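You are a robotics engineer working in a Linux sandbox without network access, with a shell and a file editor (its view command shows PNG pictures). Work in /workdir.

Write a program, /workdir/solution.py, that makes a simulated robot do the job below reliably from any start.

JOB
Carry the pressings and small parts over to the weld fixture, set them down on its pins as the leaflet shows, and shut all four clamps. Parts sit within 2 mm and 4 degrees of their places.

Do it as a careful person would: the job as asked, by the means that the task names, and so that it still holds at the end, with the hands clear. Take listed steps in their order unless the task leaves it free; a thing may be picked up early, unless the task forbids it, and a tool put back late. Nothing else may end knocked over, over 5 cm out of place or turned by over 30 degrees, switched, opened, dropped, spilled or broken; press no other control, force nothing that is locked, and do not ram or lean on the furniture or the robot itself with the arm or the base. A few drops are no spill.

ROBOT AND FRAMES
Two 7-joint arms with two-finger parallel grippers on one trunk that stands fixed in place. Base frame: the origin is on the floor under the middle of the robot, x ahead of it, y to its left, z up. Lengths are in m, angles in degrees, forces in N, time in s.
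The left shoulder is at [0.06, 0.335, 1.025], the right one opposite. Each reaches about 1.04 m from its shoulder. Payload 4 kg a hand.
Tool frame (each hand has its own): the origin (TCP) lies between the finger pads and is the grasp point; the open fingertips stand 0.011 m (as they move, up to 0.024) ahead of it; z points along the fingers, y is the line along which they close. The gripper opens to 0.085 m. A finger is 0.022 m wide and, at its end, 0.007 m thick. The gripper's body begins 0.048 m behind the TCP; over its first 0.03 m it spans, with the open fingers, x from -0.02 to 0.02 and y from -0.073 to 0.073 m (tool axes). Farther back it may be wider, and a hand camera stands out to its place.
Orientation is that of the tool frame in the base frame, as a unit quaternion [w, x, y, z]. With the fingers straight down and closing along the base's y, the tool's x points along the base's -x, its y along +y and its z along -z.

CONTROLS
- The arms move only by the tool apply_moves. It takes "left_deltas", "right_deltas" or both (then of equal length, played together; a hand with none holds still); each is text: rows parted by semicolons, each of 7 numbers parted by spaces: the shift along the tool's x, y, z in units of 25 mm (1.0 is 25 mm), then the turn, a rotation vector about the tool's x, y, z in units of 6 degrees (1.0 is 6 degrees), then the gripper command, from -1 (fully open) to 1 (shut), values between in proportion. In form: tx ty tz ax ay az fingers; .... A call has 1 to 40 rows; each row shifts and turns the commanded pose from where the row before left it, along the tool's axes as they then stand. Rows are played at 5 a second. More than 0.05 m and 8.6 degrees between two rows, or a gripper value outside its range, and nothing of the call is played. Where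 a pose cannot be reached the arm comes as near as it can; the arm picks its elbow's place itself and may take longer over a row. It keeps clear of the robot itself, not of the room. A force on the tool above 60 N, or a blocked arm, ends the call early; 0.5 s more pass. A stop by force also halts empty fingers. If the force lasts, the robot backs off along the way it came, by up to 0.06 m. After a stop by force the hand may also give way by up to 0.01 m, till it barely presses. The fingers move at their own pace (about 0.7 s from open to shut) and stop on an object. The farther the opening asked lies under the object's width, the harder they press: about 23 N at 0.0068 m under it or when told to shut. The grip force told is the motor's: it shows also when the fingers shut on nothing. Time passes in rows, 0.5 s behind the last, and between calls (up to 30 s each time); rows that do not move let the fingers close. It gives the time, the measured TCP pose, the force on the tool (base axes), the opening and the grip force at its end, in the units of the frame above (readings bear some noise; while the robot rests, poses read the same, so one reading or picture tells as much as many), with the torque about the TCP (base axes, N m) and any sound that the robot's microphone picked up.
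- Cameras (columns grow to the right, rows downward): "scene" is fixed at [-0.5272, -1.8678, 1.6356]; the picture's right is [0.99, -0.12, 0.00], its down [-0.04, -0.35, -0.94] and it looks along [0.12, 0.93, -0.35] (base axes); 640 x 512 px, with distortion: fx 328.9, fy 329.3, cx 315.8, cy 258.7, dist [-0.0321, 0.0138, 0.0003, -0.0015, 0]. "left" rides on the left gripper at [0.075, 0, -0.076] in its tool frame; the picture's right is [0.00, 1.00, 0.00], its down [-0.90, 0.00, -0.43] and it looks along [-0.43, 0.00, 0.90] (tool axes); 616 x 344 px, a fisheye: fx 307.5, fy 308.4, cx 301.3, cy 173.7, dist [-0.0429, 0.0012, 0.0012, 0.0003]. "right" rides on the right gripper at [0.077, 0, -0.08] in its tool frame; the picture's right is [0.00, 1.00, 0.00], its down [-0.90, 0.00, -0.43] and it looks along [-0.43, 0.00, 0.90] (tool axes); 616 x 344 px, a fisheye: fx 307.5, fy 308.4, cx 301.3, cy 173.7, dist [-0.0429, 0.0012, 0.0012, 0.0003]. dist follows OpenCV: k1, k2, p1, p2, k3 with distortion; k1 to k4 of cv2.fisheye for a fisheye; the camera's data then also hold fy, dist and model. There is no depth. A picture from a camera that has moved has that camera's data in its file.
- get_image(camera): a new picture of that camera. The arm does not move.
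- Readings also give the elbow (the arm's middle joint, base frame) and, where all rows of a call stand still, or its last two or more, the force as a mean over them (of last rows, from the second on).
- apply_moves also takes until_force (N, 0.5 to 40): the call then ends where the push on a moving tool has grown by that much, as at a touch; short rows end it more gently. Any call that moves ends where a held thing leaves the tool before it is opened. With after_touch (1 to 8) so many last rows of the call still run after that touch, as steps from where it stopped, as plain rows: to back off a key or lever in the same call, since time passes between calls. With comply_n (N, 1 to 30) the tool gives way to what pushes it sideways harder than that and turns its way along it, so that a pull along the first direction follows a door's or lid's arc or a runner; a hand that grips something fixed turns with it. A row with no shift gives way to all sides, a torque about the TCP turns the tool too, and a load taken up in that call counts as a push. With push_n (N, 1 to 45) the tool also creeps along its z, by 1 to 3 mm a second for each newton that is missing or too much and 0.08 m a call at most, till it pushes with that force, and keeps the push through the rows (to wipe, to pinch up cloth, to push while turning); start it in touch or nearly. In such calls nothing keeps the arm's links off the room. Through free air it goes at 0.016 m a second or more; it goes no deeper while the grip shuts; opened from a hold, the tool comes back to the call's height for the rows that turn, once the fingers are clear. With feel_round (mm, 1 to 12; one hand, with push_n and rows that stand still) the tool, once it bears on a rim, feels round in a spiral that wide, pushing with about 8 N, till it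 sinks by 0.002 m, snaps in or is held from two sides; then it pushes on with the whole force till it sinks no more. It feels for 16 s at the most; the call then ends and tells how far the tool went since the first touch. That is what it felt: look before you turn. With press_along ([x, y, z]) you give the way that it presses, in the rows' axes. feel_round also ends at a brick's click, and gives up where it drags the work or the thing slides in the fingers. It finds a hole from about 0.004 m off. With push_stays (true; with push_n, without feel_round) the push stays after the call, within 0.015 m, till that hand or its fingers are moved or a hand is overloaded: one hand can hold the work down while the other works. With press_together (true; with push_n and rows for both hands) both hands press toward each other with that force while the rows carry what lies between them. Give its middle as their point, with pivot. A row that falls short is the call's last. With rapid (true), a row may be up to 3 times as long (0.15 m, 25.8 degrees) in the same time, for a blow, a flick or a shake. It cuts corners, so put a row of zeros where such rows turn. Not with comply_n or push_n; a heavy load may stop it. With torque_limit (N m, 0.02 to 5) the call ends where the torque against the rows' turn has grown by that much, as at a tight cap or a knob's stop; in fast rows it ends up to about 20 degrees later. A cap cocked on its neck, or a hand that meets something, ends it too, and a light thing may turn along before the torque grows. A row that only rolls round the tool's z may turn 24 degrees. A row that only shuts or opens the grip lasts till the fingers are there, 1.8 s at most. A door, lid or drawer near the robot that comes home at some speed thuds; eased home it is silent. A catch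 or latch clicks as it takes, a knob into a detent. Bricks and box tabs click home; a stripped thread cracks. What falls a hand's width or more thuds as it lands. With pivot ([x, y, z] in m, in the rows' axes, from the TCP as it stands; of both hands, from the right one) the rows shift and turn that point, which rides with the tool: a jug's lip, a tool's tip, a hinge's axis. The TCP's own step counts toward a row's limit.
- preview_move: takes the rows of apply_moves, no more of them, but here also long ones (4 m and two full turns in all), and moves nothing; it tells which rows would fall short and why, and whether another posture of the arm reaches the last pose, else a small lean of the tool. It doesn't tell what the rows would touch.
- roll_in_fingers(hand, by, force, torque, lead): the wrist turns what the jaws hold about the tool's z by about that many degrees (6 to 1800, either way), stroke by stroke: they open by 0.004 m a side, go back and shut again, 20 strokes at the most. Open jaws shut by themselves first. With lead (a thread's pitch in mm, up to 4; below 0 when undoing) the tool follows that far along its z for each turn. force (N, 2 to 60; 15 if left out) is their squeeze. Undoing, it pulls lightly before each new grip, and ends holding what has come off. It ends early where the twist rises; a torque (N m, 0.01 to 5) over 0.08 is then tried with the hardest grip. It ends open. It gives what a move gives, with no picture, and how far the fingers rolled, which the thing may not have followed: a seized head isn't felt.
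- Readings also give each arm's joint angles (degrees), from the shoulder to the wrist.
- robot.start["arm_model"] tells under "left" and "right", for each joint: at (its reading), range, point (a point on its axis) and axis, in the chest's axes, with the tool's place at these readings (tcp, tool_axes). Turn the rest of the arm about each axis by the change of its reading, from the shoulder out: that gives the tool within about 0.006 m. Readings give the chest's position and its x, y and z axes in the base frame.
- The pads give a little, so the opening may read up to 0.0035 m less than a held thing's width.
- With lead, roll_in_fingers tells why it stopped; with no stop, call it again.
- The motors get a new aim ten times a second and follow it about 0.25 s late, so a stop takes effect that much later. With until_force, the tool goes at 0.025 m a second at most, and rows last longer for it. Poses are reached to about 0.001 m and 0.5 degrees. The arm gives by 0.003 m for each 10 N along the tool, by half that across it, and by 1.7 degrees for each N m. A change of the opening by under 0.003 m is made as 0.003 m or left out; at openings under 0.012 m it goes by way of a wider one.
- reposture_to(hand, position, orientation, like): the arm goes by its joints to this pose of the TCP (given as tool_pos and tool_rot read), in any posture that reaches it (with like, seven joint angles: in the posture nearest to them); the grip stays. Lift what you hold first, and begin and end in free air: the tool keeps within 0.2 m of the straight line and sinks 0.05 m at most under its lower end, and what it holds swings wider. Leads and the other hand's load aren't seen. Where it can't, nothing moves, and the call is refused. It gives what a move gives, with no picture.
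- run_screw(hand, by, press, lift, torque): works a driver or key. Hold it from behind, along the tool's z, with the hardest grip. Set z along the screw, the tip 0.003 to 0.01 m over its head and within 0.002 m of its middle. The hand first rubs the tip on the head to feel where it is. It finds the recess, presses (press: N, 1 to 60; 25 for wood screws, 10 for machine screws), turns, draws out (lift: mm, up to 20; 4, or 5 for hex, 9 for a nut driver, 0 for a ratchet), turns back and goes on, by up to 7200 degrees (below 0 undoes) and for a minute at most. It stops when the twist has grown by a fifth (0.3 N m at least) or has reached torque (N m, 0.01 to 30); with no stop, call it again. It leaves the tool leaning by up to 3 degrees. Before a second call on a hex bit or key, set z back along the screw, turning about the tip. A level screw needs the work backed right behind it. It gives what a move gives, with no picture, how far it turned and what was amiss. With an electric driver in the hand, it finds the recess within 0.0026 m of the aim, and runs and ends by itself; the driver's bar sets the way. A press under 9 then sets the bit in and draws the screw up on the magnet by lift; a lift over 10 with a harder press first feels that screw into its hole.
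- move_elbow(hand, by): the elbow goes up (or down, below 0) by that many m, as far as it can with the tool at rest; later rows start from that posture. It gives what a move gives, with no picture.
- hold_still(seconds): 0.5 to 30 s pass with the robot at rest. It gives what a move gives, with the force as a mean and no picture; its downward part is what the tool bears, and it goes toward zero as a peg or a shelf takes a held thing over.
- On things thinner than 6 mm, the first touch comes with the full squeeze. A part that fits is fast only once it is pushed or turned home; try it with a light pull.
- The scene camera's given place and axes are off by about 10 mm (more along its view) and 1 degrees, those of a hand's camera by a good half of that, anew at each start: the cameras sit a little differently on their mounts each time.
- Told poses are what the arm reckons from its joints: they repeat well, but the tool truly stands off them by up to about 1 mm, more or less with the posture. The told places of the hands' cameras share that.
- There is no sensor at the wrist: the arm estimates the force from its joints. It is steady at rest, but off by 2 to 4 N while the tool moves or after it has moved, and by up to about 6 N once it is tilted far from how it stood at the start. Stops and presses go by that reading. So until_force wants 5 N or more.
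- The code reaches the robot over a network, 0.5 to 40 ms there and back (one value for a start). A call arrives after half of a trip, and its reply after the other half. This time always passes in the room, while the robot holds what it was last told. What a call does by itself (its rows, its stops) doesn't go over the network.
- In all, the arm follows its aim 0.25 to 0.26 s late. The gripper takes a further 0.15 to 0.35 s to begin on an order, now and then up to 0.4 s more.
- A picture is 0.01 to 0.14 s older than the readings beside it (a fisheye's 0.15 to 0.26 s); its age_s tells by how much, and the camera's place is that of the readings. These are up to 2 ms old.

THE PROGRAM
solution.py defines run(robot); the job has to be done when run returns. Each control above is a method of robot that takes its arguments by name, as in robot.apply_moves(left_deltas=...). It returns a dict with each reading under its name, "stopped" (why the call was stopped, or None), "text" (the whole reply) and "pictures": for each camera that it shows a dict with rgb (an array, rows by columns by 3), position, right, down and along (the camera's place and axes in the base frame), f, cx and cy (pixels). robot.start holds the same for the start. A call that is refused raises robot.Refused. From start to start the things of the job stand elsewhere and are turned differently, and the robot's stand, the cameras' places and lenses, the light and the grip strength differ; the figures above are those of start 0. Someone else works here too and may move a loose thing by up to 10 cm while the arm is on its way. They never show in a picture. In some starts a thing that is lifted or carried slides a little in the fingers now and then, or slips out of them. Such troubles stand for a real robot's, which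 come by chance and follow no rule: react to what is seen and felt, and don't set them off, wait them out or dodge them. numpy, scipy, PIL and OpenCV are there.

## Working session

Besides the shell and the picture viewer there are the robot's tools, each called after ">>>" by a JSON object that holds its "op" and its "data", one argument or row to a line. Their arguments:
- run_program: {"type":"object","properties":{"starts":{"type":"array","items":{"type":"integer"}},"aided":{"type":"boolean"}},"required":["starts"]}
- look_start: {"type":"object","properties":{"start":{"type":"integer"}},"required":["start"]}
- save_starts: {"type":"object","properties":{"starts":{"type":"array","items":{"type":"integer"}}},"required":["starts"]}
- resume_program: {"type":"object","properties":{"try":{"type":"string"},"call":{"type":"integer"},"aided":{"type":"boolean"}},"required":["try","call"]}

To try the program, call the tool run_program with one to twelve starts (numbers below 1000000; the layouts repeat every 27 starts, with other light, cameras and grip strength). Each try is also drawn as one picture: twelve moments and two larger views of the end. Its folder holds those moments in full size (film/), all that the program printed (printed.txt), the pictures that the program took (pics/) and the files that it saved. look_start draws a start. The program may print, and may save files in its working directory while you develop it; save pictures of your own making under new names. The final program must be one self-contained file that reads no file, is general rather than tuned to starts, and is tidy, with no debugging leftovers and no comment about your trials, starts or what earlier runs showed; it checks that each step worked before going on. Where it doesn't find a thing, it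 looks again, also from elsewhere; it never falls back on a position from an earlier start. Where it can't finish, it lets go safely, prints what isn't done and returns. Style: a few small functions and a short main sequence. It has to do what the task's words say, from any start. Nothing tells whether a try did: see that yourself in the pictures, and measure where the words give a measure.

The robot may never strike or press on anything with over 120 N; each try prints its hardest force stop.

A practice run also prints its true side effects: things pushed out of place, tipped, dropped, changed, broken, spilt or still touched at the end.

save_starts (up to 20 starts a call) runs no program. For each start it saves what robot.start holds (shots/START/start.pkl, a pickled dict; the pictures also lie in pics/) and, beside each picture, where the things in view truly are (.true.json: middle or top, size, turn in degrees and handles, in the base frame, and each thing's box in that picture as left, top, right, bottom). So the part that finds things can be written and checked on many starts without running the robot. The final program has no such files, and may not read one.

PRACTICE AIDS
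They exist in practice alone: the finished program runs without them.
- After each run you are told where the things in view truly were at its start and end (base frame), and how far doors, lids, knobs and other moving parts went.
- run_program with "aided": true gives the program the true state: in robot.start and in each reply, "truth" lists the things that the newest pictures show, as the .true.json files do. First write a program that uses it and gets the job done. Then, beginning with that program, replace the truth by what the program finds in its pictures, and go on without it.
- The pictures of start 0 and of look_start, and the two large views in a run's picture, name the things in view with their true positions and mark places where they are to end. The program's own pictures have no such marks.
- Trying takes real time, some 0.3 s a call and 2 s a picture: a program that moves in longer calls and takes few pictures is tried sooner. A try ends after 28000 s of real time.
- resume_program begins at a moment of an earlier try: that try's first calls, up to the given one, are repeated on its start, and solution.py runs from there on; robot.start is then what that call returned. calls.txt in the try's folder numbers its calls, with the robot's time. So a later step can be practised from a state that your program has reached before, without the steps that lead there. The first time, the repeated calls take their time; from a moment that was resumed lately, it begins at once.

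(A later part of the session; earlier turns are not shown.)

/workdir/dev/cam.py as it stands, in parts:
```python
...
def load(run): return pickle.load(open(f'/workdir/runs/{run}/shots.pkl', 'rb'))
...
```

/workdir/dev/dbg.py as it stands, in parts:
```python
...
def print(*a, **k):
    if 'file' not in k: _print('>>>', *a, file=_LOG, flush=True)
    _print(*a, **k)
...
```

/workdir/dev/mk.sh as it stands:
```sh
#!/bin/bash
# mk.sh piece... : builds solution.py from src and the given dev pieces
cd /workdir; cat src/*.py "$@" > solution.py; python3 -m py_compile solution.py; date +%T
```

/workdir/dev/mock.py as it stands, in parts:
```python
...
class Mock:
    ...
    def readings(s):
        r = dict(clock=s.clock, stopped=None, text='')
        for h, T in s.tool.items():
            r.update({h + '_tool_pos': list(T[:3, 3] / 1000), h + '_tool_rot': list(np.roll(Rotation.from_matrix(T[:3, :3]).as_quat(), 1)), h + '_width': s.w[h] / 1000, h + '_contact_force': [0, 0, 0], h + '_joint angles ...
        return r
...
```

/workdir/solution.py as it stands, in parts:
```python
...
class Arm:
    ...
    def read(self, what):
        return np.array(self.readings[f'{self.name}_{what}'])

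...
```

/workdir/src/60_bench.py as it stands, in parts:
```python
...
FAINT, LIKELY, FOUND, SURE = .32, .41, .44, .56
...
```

```bash
cd /workdir && diff -r src /tmp/src_v9; dev/mk.sh; wc solution.py; python3 -c "import ast;ast.parse(open('solution.py').read())"; nproc; uptime
```

```text
diff -r src/60_bench.py /tmp/src_v9/60_bench.py
67,79d66
< def fit_to_pads(views):
<     """Shifts a camera's mount till the open finger pads fit its views, from nearby places if they don't at once."""
<     mount, first = views[0].mount, views[0].mount.copy()
< 
<     def trial(x, y):
<         mount[:] = first + (x, y, 0, 0, 0, 0)
<         agreed = fit(OPEN_PADS, shift(), views, (0,) * 6, mount_slack=(20, 20, 30, 0, 0, 0))[1]
<         return max(0, 20 * (.4 - np.nan_to_num(agreed))), mount.copy()
< 
<     steps = range(-9, 10, 3)
<     mount[:] = best_of(trial, [((1 + np.hypot(x, y) / 10) * bool(x or y), x, y) for x in steps for y in steps])[1]
< 
< 
142c129
<                     fit_to_pads([view.of_hand() for view in views])
---
>                     fit(OPEN_PADS, shift(), [view.of_hand() for view in views], (0,) * 6, mount_slack=(20, 20, 30, 0, 0, 0))
00:34:51
 1606 10423 79494 solution.py
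2
 00:34:51 up 22:22,  0 users,  load average: 0.15, 0.23, 0.33
```

```bash
cd /workdir && grep -n -i "clock\|PATIENCE" solution.py | head; sed -n '/^def best_of/,/^def /p' solution.py; sed -n '/^def run(/,$p' solution.py; timeout 70 python3 dev/mock.py 5 2>&1 | tail -8
```

```text
def best_of(trial, options):
    """The cheapest of the options (cost, *arguments), as (cost, result); trial gives their further cost and result."""
    best = NONE
    for cost, *arguments in sorted(options, key=lambda option: option[0]):
        if cost > best[0] - .5:
            break
        more, result = trial(*arguments)
        best = (cost + more, result) if cost + more < best[0] else best
    return best


class Room:
    """What stands in a hand's way: things as (shape, pose), the bench, and the leaflet, which leans back from its foot."""

    def __init__(self, things, fixture, foot):
        self.tree = cKDTree(np.vstack([put(pose, shape.skin) for shape, pose in things]), balanced_tree=False)
        self.local, self.slope = inv(fixture), inv(fixture @ shift(x=foot) @ turn(y=-54))

    def brink(self, point):
        """A cost for a load near the bench's edge."""
        return max(0, BENCH_EDGE + 70 - put(self.local, point)[0]) / 6

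    def gap(self, balls, poses):
        centres = np.array([put(pose, balls[:, :3]) for pose in poses])
        gaps = np.minimum(centres[..., 2] - BENCH, put(self.slope, centres)[..., 2])
        for group in (balls[:, 3] < 12, balls[:, 3] >= 12):
            near = self.tree.query(centres[:, group], distance_upper_bound=balls[group, 3].max(initial=0) + 7)[0]
            gaps[:, group] = np.minimum(gaps[:, group], near)
        return (gaps - balls[:, 3]).min()

    def risk(self, balls, poses):
        gap = self.gap(balls, poses)
        return max(0, 6 - gap) ** 2 / 3 if gap > -1 else np.inf

    def brush(self, points, poses):
        """A cost for a load's points that come nearer to something than they were at first."""
        gaps = self.tree.query(np.array([put(pose, points) for pose in poses]), distance_upper_bound=6)[0].min(1)
        return max(0, min(gaps[0], 5) - gaps.min()) ** 2 * 1.5

    def is_free(self, shape, pose):
        return np.isinf(self.tree.query(put(pose, shape.points), distance_upper_bound=28)[0]).all()


def close_looks(room, arm, points, tilt, swing):
def run(robot):
    bench = Bench(robot)
    try:
        bench.explore()
        for kind in KINDS:
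            assemble(bench, kind)
        for clamp in CLAMPS:
            set_clamp(bench, clamp, LEVER_SHUT)
    except (Unfinished, robot.Refused) as reason:
        give_up(bench, reason)
    bench.use(None)
```

```bash
cd /workdir && grep -n "Unfinished" solution.py; sed -n '/^def assemble/,/^def /p' solution.py; sed -n '/^def give_up/,/^def /p' solution.py; sed -n '/^class Arm/,/^class /p' solution.py | head -50; grep -n "    def \|^class Bench" src/60_bench.py; grep -n -A14 "def look(" solution.py
```

```text
1016:class Unfinished(Exception):
1151:        raise Unfinished('the fixture was not found')
1533:            raise Unfinished(f'a {kind.name} was not found')
1547:        raise Unfinished(f'a {kind.name} could not be set down')
1581:    raise Unfinished(f'the {clamp} lever could not be moved')
1604:    except (Unfinished, robot.Refused) as reason:
def assemble(bench, kind):
    """Sets the parts of a kind down on their seats, with all clamps open."""
    for _ in range(ATTEMPTS * len(kind.seats)):
        for part in loose_parts(bench, kind)[:1]:
            for clamp in (clamp for clamp, angle in bench.levers.items() if angle < LEVER_OPEN):
                set_clamp(bench, clamp, LEVER_OPEN)
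            advance(bench, part, min(set(range(len(kind.seats)))
                                     - {other.seat for other in bench.parts if other.kind is kind}))
    if loose_parts(bench, kind):
        raise Unfinished(f'a {kind.name} could not be set down')


def swing_lever(bench, clamp, arm, approach, swing, retreat):
def give_up(bench, reason):
    """Sets down whatever a hand still holds, and tells what is not done."""
    for arm in (arm for arm in bench.arms if arm.is_loaded()):
        above = arm.aim = arm.tool
        arm.feel(shift(z=BENCH + 25 - above[2, 3]) @ above)
        arm.grip(min(85., arm.opening + 15))
        arm.go(shift(z=max(0, TRAVEL - above[2, 3])) @ above)
    left = [part.kind.name for part in bench.parts if part.seat is None]
    left += [f'{clamp} clamp' for clamp, angle in bench.levers.items() if angle >= LEVER_SHUT + 10]
    print(f'Stopped ({reason}). Not done: {", ".join(left)}.')


def run(robot):
class Arm:
    def __init__(self, robot, name, readings):
        self.robot, self.name, self.readings = robot, name, readings
        self.side = 1 if name == 'left' else -1
        self.shoulder = np.array([60., 335. * self.side, 1025.])
        self.mount, self.parked = np.zeros(6), False
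        self.aim, self.asked = self.tool, 85.

    def read(self, what):
        return np.array(self.readings[f'{self.name}_{what}'])

    @property
    def tool(self):
        pose = shift(*self.read('tool_pos') * 1000)
        pose[:3, :3] = Rotation.from_quat(np.roll(self.read('tool_rot'), -1)).as_matrix()
        return pose

    @property
    def opening(self):
        return float(self.read('width')) * 1000

    def is_loaded(self):
        return self.asked == 0 and self.opening > .8

    def holds(self, width):
        return self.is_loaded() and -3 < self.opening - width < 4

    def wrist(self, pose):
        """Where the wrist is for a tool pose, from the shoulder."""
        return put(pose, (0, 0, -WRIST)) - self.shoulder

    def stretch(self, pose):
        return np.linalg.norm(self.wrist(pose))

    def reaches(self, pose, margin=0.):
        return FOLDED + margin < self.stretch(pose) < STRETCHED - margin

    def twist(self, pose):
        """How far the hand is turned from pointing straight away from the shoulder."""
        return wrap(heading(pose[:3, 1]) + 90 - heading(self.wrist(pose)))

    def strain(self, pose):
        """A cost that grows toward the limits of the arm's joints."""
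        twist = abs(self.twist(pose))
        return (twist / 60) ** 2 + max(0, self.stretch(pose) - 680) / 20 if twist < 125 else np.inf

    def rows(self, poses):
        steps = [between(a, b) / (25, 25, 25, 6, 6, 6) for a, b in zip([self.aim] + poses, poses)]
        text = '; '.join(' '.join(f'{v:.5f}' for v in (*s, 1 - self.asked / 42.5)) for s in steps)
        return {f'{self.name}_deltas': text}
17:    def __init__(self, kind):
21:    def is_upright(self):
24:    def lose(self):
28:    def doubt(self, arm, hold):
32:    def miss(self):
36:    def misses_near(self, pose):
39:    def sighting(self, merit, pose):
71:    def trial(x, y):
80:class Bench:
83:    def __init__(self, robot):
90:    def things(self, *without):
97:    def room(self, without):
104:    def use(self, arm):
112:    def spots(self):
115:    def nearest_arm(self, point):
118:    def look_at(self, point, distance=290, arm=None, **how):
129:    def calibrate(self, arm, first):
149:    def explore(self):
164:    def refit(self, part, pose, views, slack, reaches=REACHES):
184:    def under(self, points):
188:    def could_lie(self, part, pose):
198:    def ground(self, views, near=None):
206:    def match(self, ground, part, lie):
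221:    def match_leaning(self, ground, part, lie):
236:    def search(self, ground, part):
240:    def inspect(self, part, seen):
257:    def seek(self, part, least=FAINT):
279:    def seat_under(self, part):
288:    def fixture_in(self, view):
293:    def see_lever(self, clamp, view):
305:    def see_levers(self, views):
774:    def look(self):
775-        self.readings.update(self.robot.hold_still(seconds=.5))
776-        self.aim = self.tool
777-        picture = self.robot.get_image(camera=self.name)['pictures'][self.name]
778-        return View(picture, self.mount, self.tool, self.opening)
779-
780-
781-# ---------------------------------------------------------------- planning
782-
783-TRAVEL = BENCH + 170
784-NONE = np.inf, None
785-Plan = namedtuple('Plan', 'arm hold start approach lift goal lower retreat')
786-
787-
788-def best_of(trial, options):
```

```bash
cd /workdir && sed -n '1119,1152p;1240,1264p;1520,1536p' solution.py; grep -n "^ATTEMPTS" src/*
```

```text
    def nearest_arm(self, point):
        return min(self.arms, key=lambda arm: np.linalg.norm(point - arm.shoulder))

    def look_at(self, point, distance=290, arm=None, **how):
        """A list of one view of a point, or of none if it is out of reach."""
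        arm = arm or self.nearest_arm(point)
        pose = arm.viewpoint(point, distance, **how)
        if pose is None:
            return []
        self.use(arm)
        arm.asked = 85.
        arm.sweep(pose)
        return [arm.look()]

    def calibrate(self, arm, first):
        """Solves the fixture's pose together with the mount of an arm's camera. Gives the views."""
        views = []
        for swings in ((0, -40, 40), (-20, 20), (-55, 55)):
            for swing in swings:
                views += self.look_at(put(self.fixture, (0, 0, 40)), 280, arm, swing=swing, roll=.9 * swing, best_tilt=35)
            arm.mount[:] = 0
            pose = paint_search(views, self.fixture, (60, 60), np.arange(-8, 8.1, 1))[1]
            for seen, reaches in ((views, (14, 12, 10, 8, 6, 5, 4, 3)), (views + [first], REACHES)):
                pose, agreed = fit(FIXTURE, pose, seen, (8, 8, 0, 0, 0, 2), self.things(FIXTURE), reaches,
                                   mount_slack=(6, 6, 10, .7, .7, .7))
            if agreed > .45:
                for _ in range(2):
                    fit_to_pads([view.of_hand() for view in views])
                    pose = fit(FIXTURE, pose, views, (8, 8, 2, 0, 0, 2), self.things(FIXTURE),
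                               mount_slack=(0, 0, 0, .7, .7, .7))[0]
                self.fixture = pose
                return views
        raise Unfinished('the fixture was not found')

    def search(self, ground, part):
        """The Sightings of a part in any lie, the best first."""
        return ranked((seen for lie in part.kind.lies for seen in self.match(ground, part, lie)), FAINT)

    def inspect(self, part, seen):
        """The Sightings of a part about where it was seen, from close by and from the three sides that show most of it."""
        points, views = put(seen.pose, seen.lie.shape.skin[::25]), []
        arm, room = self.nearest_arm(points.mean(0)), self.room(None)
        ways = [way for slant in SLANTS for way in close_looks(room, arm, points, *slant)[:1]]
        ways.sort(key=lambda way: round(3 * hidden(points, (way[1] @ CAMERA)[:3, 3], self.things()).mean()))
        for high, pose in ways[:3]:
            self.use(arm)
            arm.asked = 85.
            views += [arm.look()] if arm.sweep(high) and arm.go(pose) else []
            arm.climb([high])
        ground = self.ground(views, seen)
        found = self.search(ground, part)
        if seen.lie.shape.size > 40 and not ranked(found, SURE):
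            found += [leaning for lie in part.kind.lies for leaning in self.match_leaning(ground, part, lie)]
        return found

    def seek(self, part, least=FAINT):
        """Looks for a part where it was last, then all over the bench, then from other sides. True if it is found."""
        rounds = [(max(least, enough), [(spot, swing) for spot in self.spots()])
                  for enough, swing in ((LIKELY, 0), (LIKELY, 45), (0, -45))]
    if plan is None or len(part.misses_near(part.pose)) % 3 == 2:
        drag(bench, part)
    elif carry(bench, part, plan, seat is not None):
        part.pose, part.lie, part.seat = plan.goal, part.kind.lies[0], seat
        return
    part.lose()


def loose_parts(bench, kind):
    """The parts of a kind that are not on a seat, from left to right. Those that are lost are looked for first."""
    parts = [part for part in bench.parts if part.kind is kind and part.seat is None]
    for part in parts:
        if part.pose is None and not bench.seek(part):
            raise Unfinished(f'a {kind.name} was not found')
        part.seat = bench.seat_under(part)
    return sorted((part for part in parts if part.seat is None), key=lambda part: -(inv(bench.fixture) @ part.pose)[1, 3])

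src/70_job.py:5:ATTEMPTS = 12
```

```bash
cd /workdir && sed -n '257,278p' src/60_bench.py; sed -n '1,12p;80,89p' src/60_bench.py; grep -h -o "clock[^,]*" $(ls -td tries/* runs/* 2>/dev/null | head -1)/*/calls.txt 2>/dev/null | tail -2; python3 -c "
import pickle,glob
d=pickle.load(open(glob.glob('shots/*/start.pkl')[0],'rb'));print([k for k in d][:8], d['clock'])"
```

```text
    def seek(self, part, least=FAINT):
        """Looks for a part where it was last, then all over the bench, then from other sides. True if it is found."""
        rounds = [(max(least, enough), [(spot, swing) for spot in self.spots()])
                  for enough, swing in ((LIKELY, 0), (LIKELY, 45), (0, -45))]
        views, inspected, found, hunches = [], [], [], []
        if part.last_seen is not None:
            rounds.insert(0, (SURE, [(np.r_[part.last_seen[:2], BENCH + 10], swing) for swing in (-40, 40)]))
            hunches = [Sighting(0, shift(*part.last_seen[:2], BENCH + 60), part.lie)] * part.lie.shape.long
        for count, (enough, looks) in enumerate(rounds, 1):
            views += [view for spot, swing in looks
                      for view in self.look_at(spot, swing=swing, best_tilt=25 + abs(swing) // 4)]
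            for seen in self.search(self.ground(views), part) + hunches:
                place = seen.pose[:3, 3]
                if len(inspected) < 2 * count and not ranked(found, SURE) and all(
                        np.linalg.norm(place - p) > 25 for p in inspected):
                    inspected.append(place)
                    found += self.inspect(part, seen)
            if ranked(found, enough):
                _, part.pose, part.lie = ranked(found, enough)[0]
                return True
        return False



# ---------------------------------------------------------------- what stands on the bench

SPOTS = [(-130, 430), (50, 450), (60, 230), (-130, 220), (-130, 0), (-130, -220), (60, -230), (50, -450), (-130, -430)]
SLANTS = (55, 50), (0, 0), (55, -50), (55, 0), (45, 85), (45, -85), (25, 0), (35, 40), (35, -40)
LEANS = 0, 18, -18, 36, -36
FAINT, LIKELY, FOUND, SURE = .32, .41, .44, .56
Sighting = namedtuple('Sighting', 'merit pose lie')


class Unfinished(Exception):
class Bench:
    """The fixture, its levers and the parts as last seen, and the arms that work on them."""

    def __init__(self, robot):
        readings = dict(robot.start)
        self.all_arms = [Arm(robot, name, readings) for name in ('left', 'right')]
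        self.arms, self.fixture = self.all_arms, None
        self.parts = [Part(kind) for kind in KINDS for _ in kind.seats]
        self.levers = dict.fromkeys(CLAMPS, LEVER_OPEN)

['stopped', 'text', 'clock', 'left_tool_pos', 'left_tool_rot', 'left_contact_force', 'left_moment', 'left_width'] 0.0
```

```bash
cd /workdir && python3 - <<'E'
p='src/60_bench.py'
s=open(p).read()
s=s.replace("""FAINT, LIKELY, FOUND, SURE = .32, .41, .44, .56
""","""FAINT, LIKELY, FOUND, SURE = .32, .41, .44, .56
PATIENCE = 1500  # s after which lost parts are no longer looked for
""")
s=s.replace("""        for count, (enough, looks) in enumerate(rounds, 1):
""","""        for count, (enough, looks) in enumerate(rounds, 1):
            if self.readings['clock'] > PATIENCE:
                break
""")
s=s.replace("""        readings = dict(robot.start)
        self.all_arms = [Arm(robot, name, readings) for name in ('left', 'right')]""","""        self.readings = dict(robot.start)
        self.all_arms = [Arm(robot, name, self.readings) for name in ('left', 'right')]""")
open(p,'w').write(s)
E
dev/mk.sh; python3 -c "import solution"; grep -n "readings" solution.py
```

```text
00:36:49
627:    def __init__(self, robot, name, readings):
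628:        self.robot, self.name, self.readings = robot, name, readings
635:        return np.array(self.readings[f'{self.name}_{what}'])
681:            self.readings.update(reply)
719:        return self.go(*way or self.arc(self.aim, goal), step=35) or not self.readings['stopped'] and self.detour(goal)
731:                self.readings.update(self.robot.reposture_to(
737:            return not self.readings['stopped']
775:        self.readings.update(self.robot.hold_still(seconds=.5))
1089:        self.readings = dict(robot.start)
1090:        self.all_arms = [Arm(robot, name, self.readings) for name in ('left', 'right')]
1271:            if self.readings['clock'] > PATIENCE:
```

>>> {"op": "run_program", "data": {
  "starts": [300,302,305,308,310,313,316,319,322,324]
}}

```text
start 300: the program ran to its end; ended at 593 s after 323 calls; force stops 0; side effects: none; picture: runs/035_start300/film.png
truly, at the start (base frame, m): black floor pressing middle [0.767, -0.244, 0.777], turned -45.0 degrees; silver reinforcement channel middle [0.052, -0.727, 0.748], turned -133.0 degrees; black cross member middle [0.219, -0.792, 0.779], turned -45.0 degrees; gold crush tube middle [0.579, -0.22, 0.753], turned 89.0 degrees; silver seat bracket middle [0.693, -0.355, 0.751], turned 66.0 degrees; coppered weld nut middle [0.595, -0.138, 0.747], turned 151.0 degrees; gold crush tube middle [0.406, -0.344, 0.753], turned -34.0 degrees; silver seat bracket middle [0.213, -0.636, 0.751], turned 124.0 degrees; coppered weld nut middle [0.449, -0.331, 0.747], turned -126.0 degrees; right front clamp lever middle [0.334, -0.515, 0.805], turned to 95.0 degrees (shut 0.0, open 95.0); left front clamp lever middle [0.487, -0.362, 0.805], turned to 95.0 degrees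 (shut 0.0, open 95.0); right end clamp lever middle [0.348, -0.663, 0.835], turned to 95.0 degrees (shut 0.0, open 95.0); left end clamp lever middle [0.635, -0.376, 0.835], turned to 95.0 degrees (shut 0.0, open 95.0)
truly, at the end (base frame, m): black floor pressing middle [0.495, -0.524, 0.795], turned -135.0 degrees; silver reinforcement channel middle [0.491, -0.52, 0.792], turned 45.0 degrees; black cross member middle [0.492, -0.52, 0.799], turned 45.0 degrees; gold crush tube middle [0.54, -0.47, 0.799], turned 27.0 degrees; silver seat bracket middle [0.54, -0.47, 0.806], turned 45.0 degrees; coppered weld nut middle [0.541, -0.47, 0.823], turned 105.0 degrees; gold crush tube middle [0.442, -0.569, 0.799], turned -125.0 degrees; silver seat bracket middle [0.442, -0.569, 0.806], turned -135.0 degrees; coppered weld nut middle [0.442, -0.569, 0.823], turned 107.0 degrees; right end clamp lever middle [0.38, -0.632, 0.862], turned to 0.0 degrees (shut 0.0, open 95.0); right front clamp lever middle [0.365, -0.546, 0.835], turned to -0.0 degrees (shut 0.0, open 95.0); left front clamp lever middle [0.518, -0.393, 0.835], turned to -0.0 degrees (shut 0.0, open 95.0); left end clamp lever middle [0.603, -0.408, 0.862], turned to 0.0 degrees (shut 0.0, open 95.0)
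truly, parts that move: right front clamp lever turns from 0 (shut) to 95 (open) degrees: 95 at the start, -0 to 95 on the way, -0 at the end; left front clamp lever turns from 0 (shut) to 95 (open) degrees: 95 at the start, -0 to 95 on the way, -0 at the end; right end clamp lever turns from 0 (shut) to 95 (open) degrees: 95 at the start, -0 to 95 on the way, 0 at the end; left end clamp lever turns from 0 (shut) to 95 (open) degrees: 95 at the start, -0 to 95 on the way, 0 at the end

start 302: the program ran to its end; ended at 665 s after 363 calls; force stops 0; side effects: none; picture: runs/035_start302/film.png
truly, at the start (base frame, m): black floor pressing middle [0.715, 0.37, 0.777], turned 0.0 degrees; silver reinforcement channel middle [0.55, -0.367, 0.748], turned -91.0 degrees; black cross member middle [0.715, -0.405, 0.779], turned 0.0 degrees; gold crush tube middle [0.578, -0.115, 0.753], turned 15.0 degrees; silver seat bracket middle [0.566, 0.225, 0.751], turned 164.0 degrees; coppered weld nut middle [0.539, 0.023, 0.747], turned 142.0 degrees; gold crush tube middle [0.513, 0.297, 0.753], turned 21.0 degrees; silver seat bracket middle [0.741, -0.304, 0.751], turned -150.0 degrees; coppered weld nut middle [0.63, -0.254, 0.747], turned 149.0 degrees; right front clamp lever middle [0.6, -0.128, 0.805], turned to 95.0 degrees (shut 0.0, open 95.0); left front clamp lever middle [0.6, 0.088, 0.805], turned to 95.0 degrees (shut 0.0, open 95.0); left end clamp lever middle [0.715, 0.183, 0.835], turned to 95.0 degrees (shut 0.0, open 95.0); right end clamp lever middle [0.715, -0.223, 0.835], turned to 95.0 degrees (shut 0.0, open 95.0)
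truly, at the end (base frame, m): black floor pressing middle [0.721, -0.021, 0.795], turned -90.0 degrees; silver reinforcement channel middle [0.715, -0.02, 0.792], turned -90.0 degrees; black cross member middle [0.715, -0.02, 0.799], turned 90.0 degrees; silver seat bracket middle [0.715, 0.05, 0.806], turned 90.0 degrees; coppered weld nut middle [0.715, 0.05, 0.823], turned 150.0 degrees; silver seat bracket middle [0.715, -0.09, 0.806], turned -90.0 degrees; coppered weld nut middle [0.715, -0.09, 0.823], turned 149.0 degrees
truly, parts that move: right front clamp lever turns from 0 (shut) to 95 (open) degrees: 95 at the start, -0 to 95 on the way, -0 at the end; left front clamp lever turns from 0 (shut) to 95 (open) degrees: 95 at the start, -0 to 95 on the way, -0 at the end; left end clamp lever turns from 0 (shut) to 95 (open) degrees: 95 at the start, -0 to 95 on the way, -0 at the end; right end clamp lever turns from 0 (shut) to 95 (open) degrees: 95 at the start, -0 to 95 on the way, -0 at the end

start 305: the program ran to its end; ended at 693 s after 355 calls; force stops 0; side effects: none; picture: runs/035_start305/film.png
truly, at the start (base frame, m): black floor pressing middle [0.715, 0.47, 0.777], turned 0.0 degrees; silver reinforcement channel middle [0.529, -0.349, 0.748], turned 70.0 degrees; black cross member middle [0.715, -0.305, 0.779], turned 0.0 degrees; gold crush tube middle [0.697, 0.356, 0.753], turned -130.0 degrees; silver seat bracket middle [0.562, 0.204, 0.751], turned -161.0 degrees; gold crush tube middle [0.678, 0.313, 0.753], turned -142.0 degrees; silver seat bracket middle [0.633, -0.174, 0.751], turned -71.0 degrees; coppered weld nut middle [0.515, -0.055, 0.747], turned 96.0 degrees; right front clamp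 lever middle [0.6, -0.028, 0.805], turned to 95.0 degrees (shut 0.0, open 95.0); left front clamp lever middle [0.6, 0.188, 0.805], turned to 95.0 degrees (shut 0.0, open 95.0); left end clamp lever middle [0.715, 0.283, 0.835], turned to 95.0 degrees (shut 0.0, open 95.0); right end clamp lever middle [0.715, -0.123, 0.835], turned to 95.0 degrees (shut 0.0, open 95.0)
truly, at the end (base frame, m): black floor pressing middle [0.721, 0.08, 0.795], turned -90.0 degrees; silver reinforcement channel middle [0.715, 0.08, 0.792], turned 90.0 degrees; black cross member middle [0.715, 0.08, 0.799], turned 90.0 degrees; silver seat bracket middle [0.715, 0.15, 0.806], turned -90.0 degrees; coppered weld nut middle [0.715, 0.15, 0.823], turned -149.0 degrees; silver seat bracket middle [0.714, 0.01, 0.806], turned -90.0 degrees; coppered weld nut middle [0.715, 0.01, 0.823], turned 90.0 degrees
truly, parts that move: right front clamp lever turns from 0 (shut) to 95 (open) degrees: 95 at the start, -0 to 95 on the way, 0 at the end; left front clamp lever turns from 0 (shut) to 95 (open) degrees: 95 at the start, -0 to 95 on the way, -0 at the end; left end clamp lever turns from 0 (shut) to 95 (open) degrees: 95 at the start, -0 to 95 on the way, 0 at the end; right end clamp lever turns from 0 (shut) to 95 (open) degrees: 95 at the start, -0 to 95 on the way, -0 at the end

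start 308: the program ran to its end; ended at 694 s after 366 calls; force stops 0; side effects: none; picture: runs/035_start308/film.png
truly, at the start (base frame, m): black floor pressing middle [0.585, 0.366, 0.772], turned -1.0 degrees; silver reinforcement channel middle [0.666, -0.272, 0.748], turned -4.0 degrees; black cross member middle [0.715, -0.405, 0.779], turned 0.0 degrees; gold crush tube middle [0.523, 0.236, 0.753], turned 103.0 degrees; silver seat bracket middle [0.531, 0.457, 0.751], turned -23.0 degrees; coppered weld nut middle [0.567, -0.124, 0.747], turned 120.0 degrees; gold crush tube middle [0.522, 0.127, 0.753], turned -58.0 degrees; silver seat bracket middle [0.557, -0.01, 0.751], turned -110.0 degrees; coppered weld nut middle [0.7, -0.328, 0.747], turned -136.0 degrees; right front clamp lever middle [0.6, -0.128, 0.805], turned to 95.0 degrees (shut 0.0, open 95.0); left front clamp lever middle [0.6, 0.088, 0.805], turned to 95.0 degrees (shut 0.0, open 95.0); right end clamp lever middle [0.715, -0.223, 0.835], turned to 95.0 degrees (shut 0.0, open 95.0); left end clamp lever middle [0.715, 0.183, 0.835], turned to 95.0 degrees (shut 0.0, open 95.0)
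truly, at the end (base frame, m): black floor pressing middle [0.721, -0.02, 0.795], turned -90.0 degrees; silver reinforcement channel middle [0.715, -0.02, 0.792], turned 90.0 degrees; black cross member middle [0.715, -0.02, 0.799], turned 90.0 degrees; silver seat bracket middle [0.715, 0.051, 0.806], turned -90.0 degrees; coppered weld nut middle [0.715, 0.05, 0.823], turned 91.0 degrees; silver seat bracket middle [0.715, -0.09, 0.806], turned -90.0 degrees; coppered weld nut middle [0.715, -0.09, 0.823], turned -150.0 degrees
truly, parts that move: right front clamp lever turns from 0 (shut) to 95 (open) degrees: 95 at the start, -0 to 95 on the way, 0 at the end; left front clamp lever turns from 0 (shut) to 95 (open) degrees: 95 at the start, -0 to 95 on the way, 0 at the end; right end clamp lever turns from 0 (shut) to 95 (open) degrees: 95 at the start, -0 to 95 on the way, -0 at the end; left end clamp lever turns from 0 (shut) to 95 (open) degrees: 95 at the start, -0 to 95 on the way, 0 at the end

start 310: the program ran to its end; ended at 605 s after 330 calls; force stops 0; side effects: none; picture: runs/035_start310/film.png
truly, at the start (base frame, m): black floor pressing middle [0.715, 0.37, 0.777], turned 0.0 degrees; silver reinforcement channel middle [0.628, -0.53, 0.748], turned 1.0 degrees; black cross member middle [0.715, -0.405, 0.779], turned 0.0 degrees; gold crush tube middle [0.596, 0.268, 0.753], turned -7.0 degrees; silver seat bracket middle [0.558, 0.112, 0.751], turned 94.0 degrees; coppered weld nut middle [0.845, 0.237, 0.747], turned -60.0 degrees; gold crush tube middle [0.574, 0.228, 0.753], turned 86.0 degrees; silver seat bracket middle [0.716, -0.277, 0.751], turned 30.0 degrees; coppered weld nut middle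 [0.872, -0.319, 0.747], turned 6.0 degrees; left front clamp lever middle [0.6, 0.088, 0.805], turned to 95.0 degrees (shut 0.0, open 95.0); right front clamp lever middle [0.6, -0.128, 0.805], turned to 95.0 degrees (shut 0.0, open 95.0); left end clamp lever middle [0.715, 0.183, 0.835], turned to 95.0 degrees (shut 0.0, open 95.0); right end clamp lever middle [0.715, -0.223, 0.835], turned to 95.0 degrees (shut 0.0, open 95.0)
truly, at the end (base frame, m): black floor pressing middle [0.721, -0.02, 0.795], turned -90.0 degrees; silver reinforcement channel middle [0.715, -0.02, 0.792], turned 90.0 degrees; black cross member middle [0.715, -0.02, 0.799], turned 90.0 degrees; silver seat bracket middle [0.715, 0.05, 0.806], turned 89.0 degrees; coppered weld nut middle [0.715, 0.049, 0.823], turned -90.0 degrees; silver seat bracket middle [0.715, -0.09, 0.806], turned 90.0 degrees; coppered weld nut middle [0.715, -0.091, 0.823], turned 30.0 degrees
truly, parts that move: left front clamp lever turns from 0 (shut) to 95 (open) degrees: 95 at the start, -0 to 95 on the way, -0 at the end; right front clamp lever turns from 0 (shut) to 95 (open) degrees: 95 at the start, -0 to 95 on the way, -0 at the end; left end clamp lever turns from 0 (shut) to 95 (open) degrees: 95 at the start, -0 to 95 on the way, -0 at the end; right end clamp lever turns from 0 (shut) to 95 (open) degrees: 95 at the start, -0 to 95 on the way, -0 at the end

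start 313: the program ran to its end; ended at 582 s after 331 calls; force stops 0; side effects: none; picture: runs/035_start313/film.png
truly, at the start (base frame, m): black floor pressing middle [0.803, -0.209, 0.777], turned -45.0 degrees; silver reinforcement channel middle [0.15, -0.619, 0.748], turned -141.0 degrees; black cross member middle [0.266, -0.759, 0.779], turned -61.0 degrees; gold crush tube middle [0.652, -0.213, 0.753], turned -95.0 degrees; silver seat bracket middle [0.74, -0.329, 0.751], turned 76.0 degrees; coppered weld nut middle [0.357, -0.461, 0.747], turned -29.0 degrees; gold crush tube middle [0.551, -0.246, 0.753], turned 161.0 degrees; silver seat bracket middle [0.289, -0.649, 0.751], turned 172.0 degrees; coppered weld nut middle [0.41, -0.333, 0.747], turned 108.0 degrees; right front clamp lever middle [0.369, -0.48, 0.805], turned to 95.0 degrees (shut 0.0, open 95.0); right end clamp lever middle [0.383, -0.628, 0.835], turned to 95.0 degrees (shut 0.0, open 95.0); left front clamp lever middle [0.522, -0.327, 0.805], turned to 95.0 degrees (shut 0.0, open 95.0)
truly, at the end (base frame, m): black floor pressing middle [0.531, -0.489, 0.795], turned -135.0 degrees; silver reinforcement channel middle [0.527, -0.484, 0.792], turned 45.0 degrees; black cross member middle [0.527, -0.484, 0.799], turned 45.0 degrees; gold crush tube middle [0.576, -0.434, 0.799], turned -156.0 degrees; silver seat bracket middle [0.576, -0.434, 0.806], turned 45.0 degrees; coppered weld nut middle [0.477, -0.534, 0.823], turned -134.0 degrees; gold crush tube middle [0.477, -0.534, 0.799], turned 103.0 degrees; silver seat bracket middle [0.477, -0.534, 0.806], turned -134.0 degrees; coppered weld nut middle [0.577, -0.435, 0.823], turned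 44.0 degrees; right end clamp lever middle [0.415, -0.596, 0.862], turned to 0.0 degrees (shut 0.0, open 95.0); right front clamp lever middle [0.4, -0.511, 0.835], turned to -0.0 degrees (shut 0.0, open 95.0); left front clamp lever middle [0.553, -0.358, 0.835], turned to 0.0 degrees (shut 0.0, open 95.0); left end clamp lever middle [0.639, -0.372, 0.862], turned to 0.0 degrees (shut 0.0, open 95.0)
truly, parts that move: right front clamp lever turns from 0 (shut) to 95 (open) degrees: 95 at the start, -0 to 95 on the way, -0 at the end; right end clamp lever turns from 0 (shut) to 95 (open) degrees: 95 at the start, -0 to 95 on the way, 0 at the end; left front clamp lever turns from 0 (shut) to 95 (open) degrees: 95 at the start, -0 to 95 on the way, 0 at the end; left end clamp lever turns from 0 (shut) to 95 (open) degrees: 95 at the start, -0 to 95 on the way, 0 at the end

start 316: the program ran to its end; ended at 657 s after 353 calls; force stops 0; side effects: none; picture: runs/035_start316/film.png
truly, at the start (base frame, m): black floor pressing middle [0.715, 0.37, 0.777], turned 0.0 degrees; silver reinforcement channel middle [0.529, -0.374, 0.748], turned -94.0 degrees; black cross member middle [0.715, -0.405, 0.779], turned 0.0 degrees; gold crush tube middle [0.511, 0.366, 0.753], turned 159.0 degrees; silver seat bracket middle [0.807, 0.257, 0.751], turned -149.0 degrees; coppered weld nut middle [0.564, 0.191, 0.747], turned 44.0 degrees; gold crush tube middle [0.635, 0.258, 0.753], turned -21.0 degrees; silver seat bracket middle [0.531, -0.128, 0.751], turned -6.0 degrees; coppered weld nut middle [0.87, -0.306, 0.747], turned -42.0 degrees; left front clamp lever middle [0.6, 0.088, 0.805], turned to 95.0 degrees (shut 0.0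, open 95.0); left end clamp lever middle [0.715, 0.183, 0.835], turned to 95.0 degrees (shut 0.0, open 95.0); right front clamp lever middle [0.6, -0.128, 0.805], turned to 95.0 degrees (shut 0.0, open 95.0); right end clamp lever middle [0.715, -0.223, 0.835], turned to 95.0 degrees (shut 0.0, open 95.0)
truly, at the end (base frame, m): black floor pressing middle [0.721, -0.02, 0.795], turned -90.0 degrees; silver reinforcement channel middle [0.715, -0.021, 0.792], turned -90.0 degrees; black cross member middle [0.715, -0.021, 0.799], turned 90.0 degrees; silver seat bracket middle [0.715, 0.049, 0.806], turned 88.0 degrees; coppered weld nut middle [0.715, 0.049, 0.823], turned 31.0 degrees; silver seat bracket middle [0.715, -0.09, 0.806], turned 90.0 degrees; coppered weld nut middle [0.715, -0.09, 0.823], turned -29.0 degrees
truly, parts that move: left front clamp lever turns from 0 (shut) to 95 (open) degrees: 95 at the start, -0 to 95 on the way, -0 at the end; left end clamp lever turns from 0 (shut) to 95 (open) degrees: 95 at the start, -0 to 95 on the way, -0 at the end; right front clamp lever turns from 0 (shut) to 95 (open) degrees: 95 at the start, -0 to 95 on the way, -0 at the end; right end clamp lever turns from 0 (shut) to 95 (open) degrees: 95 at the start, -0 to 95 on the way, -0 at the end

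start 319: the program ran to its end; ended at 598 s after 329 calls; force stops 0; side effects: none; picture: runs/035_start319/film.png
truly, at the start (base frame, m): black floor pressing middle [0.732, -0.279, 0.777], turned -45.0 degrees; silver reinforcement channel middle [0.156, -0.589, 0.748], turned 46.0 degrees; black cross member middle [0.184, -0.827, 0.779], turned -45.0 degrees; silver seat bracket middle [0.682, -0.409, 0.751], turned -93.0 degrees; coppered weld nut middle [0.296, -0.493, 0.747], turned 110.0 degrees; gold crush tube middle [0.514, -0.259, 0.753], turned 135.0 degrees; silver seat bracket middle [0.227, -0.722, 0.751], turned -38.0 degrees; coppered weld nut middle [0.348, -0.807, 0.747], turned 98.0 degrees; right end clamp lever middle [0.313, -0.698, 0.835], turned to 95.0 degrees (shut 0.0, open 95.0); right front clamp lever middle [0.299, -0.55, 0.805], turned to 95.0 degrees (shut 0.0, open 95.0)
truly, at the end (base frame, m): black floor pressing middle [0.46, -0.56, 0.795], turned -135.0 degrees; silver reinforcement channel middle [0.456, -0.555, 0.792], turned -135.0 degrees; black cross member middle [0.456, -0.555, 0.799], turned 45.0 degrees; silver seat bracket middle [0.506, -0.506, 0.806], turned -135.0 degrees; coppered weld nut middle [0.506, -0.506, 0.823], turned -134.0 degrees; gold crush tube middle [0.407, -0.604, 0.799], turned 73.0 degrees; silver seat bracket middle [0.407, -0.604, 0.806], turned 45.0 degrees; coppered weld nut middle [0.406, -0.605, 0.823], turned 105.0 degrees; right front clamp lever middle [0.33, -0.581, 0.835], turned to -0.0 degrees (shut 0.0, open 95.0); right end clamp lever middle [0.344, -0.667, 0.862], turned to 0.0 degrees (shut 0.0, open 95.0); left front clamp lever middle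 [0.482, -0.429, 0.835], turned to -0.0 degrees (shut 0.0, open 95.0); left end clamp lever middle [0.568, -0.443, 0.862], turned to 0.0 degrees (shut 0.0, open 95.0)
truly, parts that move: right end clamp lever turns from 0 (shut) to 95 (open) degrees: 95 at the start, -0 to 95 on the way, 0 at the end; right front clamp lever turns from 0 (shut) to 95 (open) degrees: 95 at the start, -0 to 95 on the way, -0 at the end; left front clamp lever turns from 0 (shut) to 95 (open) degrees: 95 at the start, -0 to 95 on the way, -0 at the end; left end clamp lever turns from 0 (shut) to 95 (open) degrees: 95 at the start, -0 to 95 on the way, 0 at the end

start 322: the program ran to its end; ended at 563 s after 318 calls; force stops 0; side effects: none; picture: runs/035_start322/film.png
truly, at the start (base frame, m): black floor pressing middle [0.715, 0.37, 0.777], turned 0.0 degrees; silver reinforcement channel middle [0.526, -0.317, 0.748], turned -100.0 degrees; black cross member middle [0.715, -0.405, 0.779], turned 0.0 degrees; gold crush tube middle [0.847, 0.475, 0.753], turned 72.0 degrees; silver seat bracket middle [0.63, 0.232, 0.751], turned -115.0 degrees; coppered weld nut middle [0.573, 0.149, 0.747], turned -22.0 degrees; gold crush tube middle [0.568, 0.042, 0.753], turned -1.0 degrees; silver seat bracket middle [0.658, -0.281, 0.751], turned -103.0 degrees; coppered weld nut middle [0.521, -0.093, 0.747], turned 17.0 degrees; left front clamp lever middle [0.6, 0.088, 0.805], turned to 95.0 degrees (shut 0.0, open 95.0); left end clamp lever middle [0.715, 0.183, 0.835], turned to 95.0 degrees (shut 0.0, open 95.0); right front clamp lever middle [0.6, -0.128, 0.805], turned to 95.0 degrees (shut 0.0, open 95.0); right end clamp lever middle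 [0.715, -0.223, 0.835], turned to 95.0 degrees (shut 0.0, open 95.0)
truly, at the end (base frame, m): black floor pressing middle [0.721, -0.02, 0.795], turned -90.0 degrees; silver reinforcement channel middle [0.715, -0.02, 0.792], turned -90.0 degrees; black cross member middle [0.715, -0.02, 0.799], turned 90.0 degrees; silver seat bracket middle [0.715, 0.049, 0.806], turned -90.0 degrees; coppered weld nut middle [0.715, 0.05, 0.823], turned -30.0 degrees; silver seat bracket middle [0.715, -0.09, 0.806], turned -90.0 degrees; coppered weld nut middle [0.715, -0.09, 0.823], turned 30.0 degrees
truly, parts that move: left front clamp lever turns from 0 (shut) to 95 (open) degrees: 95 at the start, -0 to 95 on the way, -0 at the end; left end clamp lever turns from 0 (shut) to 95 (open) degrees: 95 at the start, -0 to 95 on the way, -0 at the end; right front clamp lever turns from 0 (shut) to 95 (open) degrees: 95 at the start, -0 to 95 on the way, -0 at the end; right end clamp lever turns from 0 (shut) to 95 (open) degrees: 95 at the start, -0 to 95 on the way, 0 at the end

start 324: the program ran to its end; ended at 615 s after 322 calls; force stops 0; side effects: none; picture: runs/035_start324/film.png
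truly, at the start (base frame, m): black floor pressing middle [0.715, 0.32, 0.777], turned 0.0 degrees; silver reinforcement channel middle [0.553, -0.522, 0.748], turned 80.0 degrees; black cross member middle [0.715, -0.455, 0.779], turned 0.0 degrees; gold crush tube middle [0.547, 0.059, 0.753], turned -42.0 degrees; silver seat bracket middle [0.547, -0.16, 0.751], turned -160.0 degrees; coppered weld nut middle [0.761, 0.228, 0.747], turned -34.0 degrees; gold crush tube middle [0.574, 0.224, 0.753], turned -117.0 degrees; silver seat bracket middle [0.812, -0.346, 0.751], turned -11.0 degrees; coppered weld nut middle [0.526, -0.298, 0.747], turned 109.0 degrees; right front clamp lever middle [0.6, -0.178, 0.805], turned to 95.0 degrees (shut 0.0, open 95.0); right end clamp lever middle [0.715, -0.273, 0.835], turned to 95.0 degrees (shut 0.0, open 95.0); left front clamp lever middle [0.6, 0.038, 0.805], turned to 95.0 degrees (shut 0.0, open 95.0); left end clamp lever middle [0.715, 0.133, 0.835], turned to 95.0 degrees (shut 0.0, open 95.0)
truly, at the end (base frame, m): black floor pressing middle [0.721, -0.07, 0.795], turned -90.0 degrees; silver reinforcement channel middle [0.715, -0.07, 0.792], turned 90.0 degrees; black cross member middle [0.715, -0.07, 0.799], turned 90.0 degrees; silver seat bracket middle [0.716, 0.0, 0.806], turned -90.0 degrees; coppered weld nut middle [0.715, 0.0, 0.823], turned -90.0 degrees; silver seat bracket middle [0.715, -0.14, 0.806], turned 90.0 degrees; coppered weld nut middle [0.715, -0.14, 0.823], turned 150.0 degrees
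truly, parts that move: right front clamp lever turns from 0 (shut) to 95 (open) degrees: 95 at the start, -0 to 95 on the way, -0 at the end; right end clamp lever turns from 0 (shut) to 95 (open) degrees: 95 at the start, -0 to 95 on the way, 0 at the end; left front clamp lever turns from 0 (shut) to 95 (open) degrees: 95 at the start, -0 to 95 on the way, -0 at the end; left end clamp lever turns from 0 (shut) to 95 (open) degrees: 95 at the start, -0 to 95 on the way, -0 at the end
```

```bash
cd /workdir; for d in runs/035_start*; do echo "$d: printed $(wc -c < $d/printed.txt) bytes; calls $(wc -l < $d/calls.txt); $(grep -c -i 'thud' $d/calls.txt) thuds"; cat $d/printed.txt; done; ls runs/035_start308 runs/035_start308/film; tail -3 runs/035_start308/calls.txt | cut -c1-300; grep -n "open(\|print(\|truth\|imwrite\|pickle\|np.load\|np.save" solution.py; grep -n "#" solution.py | head -60
```

```text
runs/035_start300: printed 0 bytes; calls 323; 0 thuds
runs/035_start302: printed 0 bytes; calls 363; 0 thuds
runs/035_start305: printed 0 bytes; calls 355; 0 thuds
runs/035_start308: printed 0 bytes; calls 366; 0 thuds
runs/035_start310: printed 0 bytes; calls 330; 0 thuds
runs/035_start313: printed 0 bytes; calls 331; 0 thuds
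runs/035_start316: printed 0 bytes; calls 353; 0 thuds
runs/035_start319: printed 0 bytes; calls 329; 0 thuds
runs/035_start322: printed 0 bytes; calls 318; 0 thuds
runs/035_start324: printed 0 bytes; calls 322; 0 thuds
runs/035_start308:
calls.txt
film
film.png
pics
printed.txt
solution.py

runs/035_start308/film:
00_0s.png
01_33s.png
02_59s.png
03_89s.png
04_150s.png
05_200s.png
06_239s.png
07_300s.png
08_375s.png
09_473s.png
10_586s.png
11_694s.png
364 684.8 s get_image
365 691.3 s apply_moves
366 694.0 s reposture_to
1596:    print(f'Stopped ({reason}). Not done: {", ".join(left)}.')
19:# ---------------------------------------------------------------- poses (4 x 4, mm and degrees)
72:# ---------------------------------------------------------------- shapes
184:# ---------------------------------------------------------------- the gripper, the fixture and the parts
286:# ---------------------------------------------------------------- how the parts lie and how they are held
288:# pose: the tool's in the part's frame. width, wide: the opening on the part, and to get round it.
290:# period: the turn after which a part looks the same. A part that has tumbled is taken with one of the holds
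291:# in turns and set down as righted shows, which is a step nearer to upright.
293:# roll: how far a part may lean as it goes down the pins. rests: the levels and slopes on which it may lie.
294:# plain: how well at least its edges agree with a picture of it on its seat. The first lie is the upright one.
377:# ---------------------------------------------------------------- pictures and edge fitting
607:# ---------------------------------------------------------------- the arms
781:# ---------------------------------------------------------------- planning
1007:# ---------------------------------------------------------------- what stands on the bench
1013:PATIENCE = 1500  # s after which lost parts are no longer looked for
1318:# ---------------------------------------------------------------- the job
```

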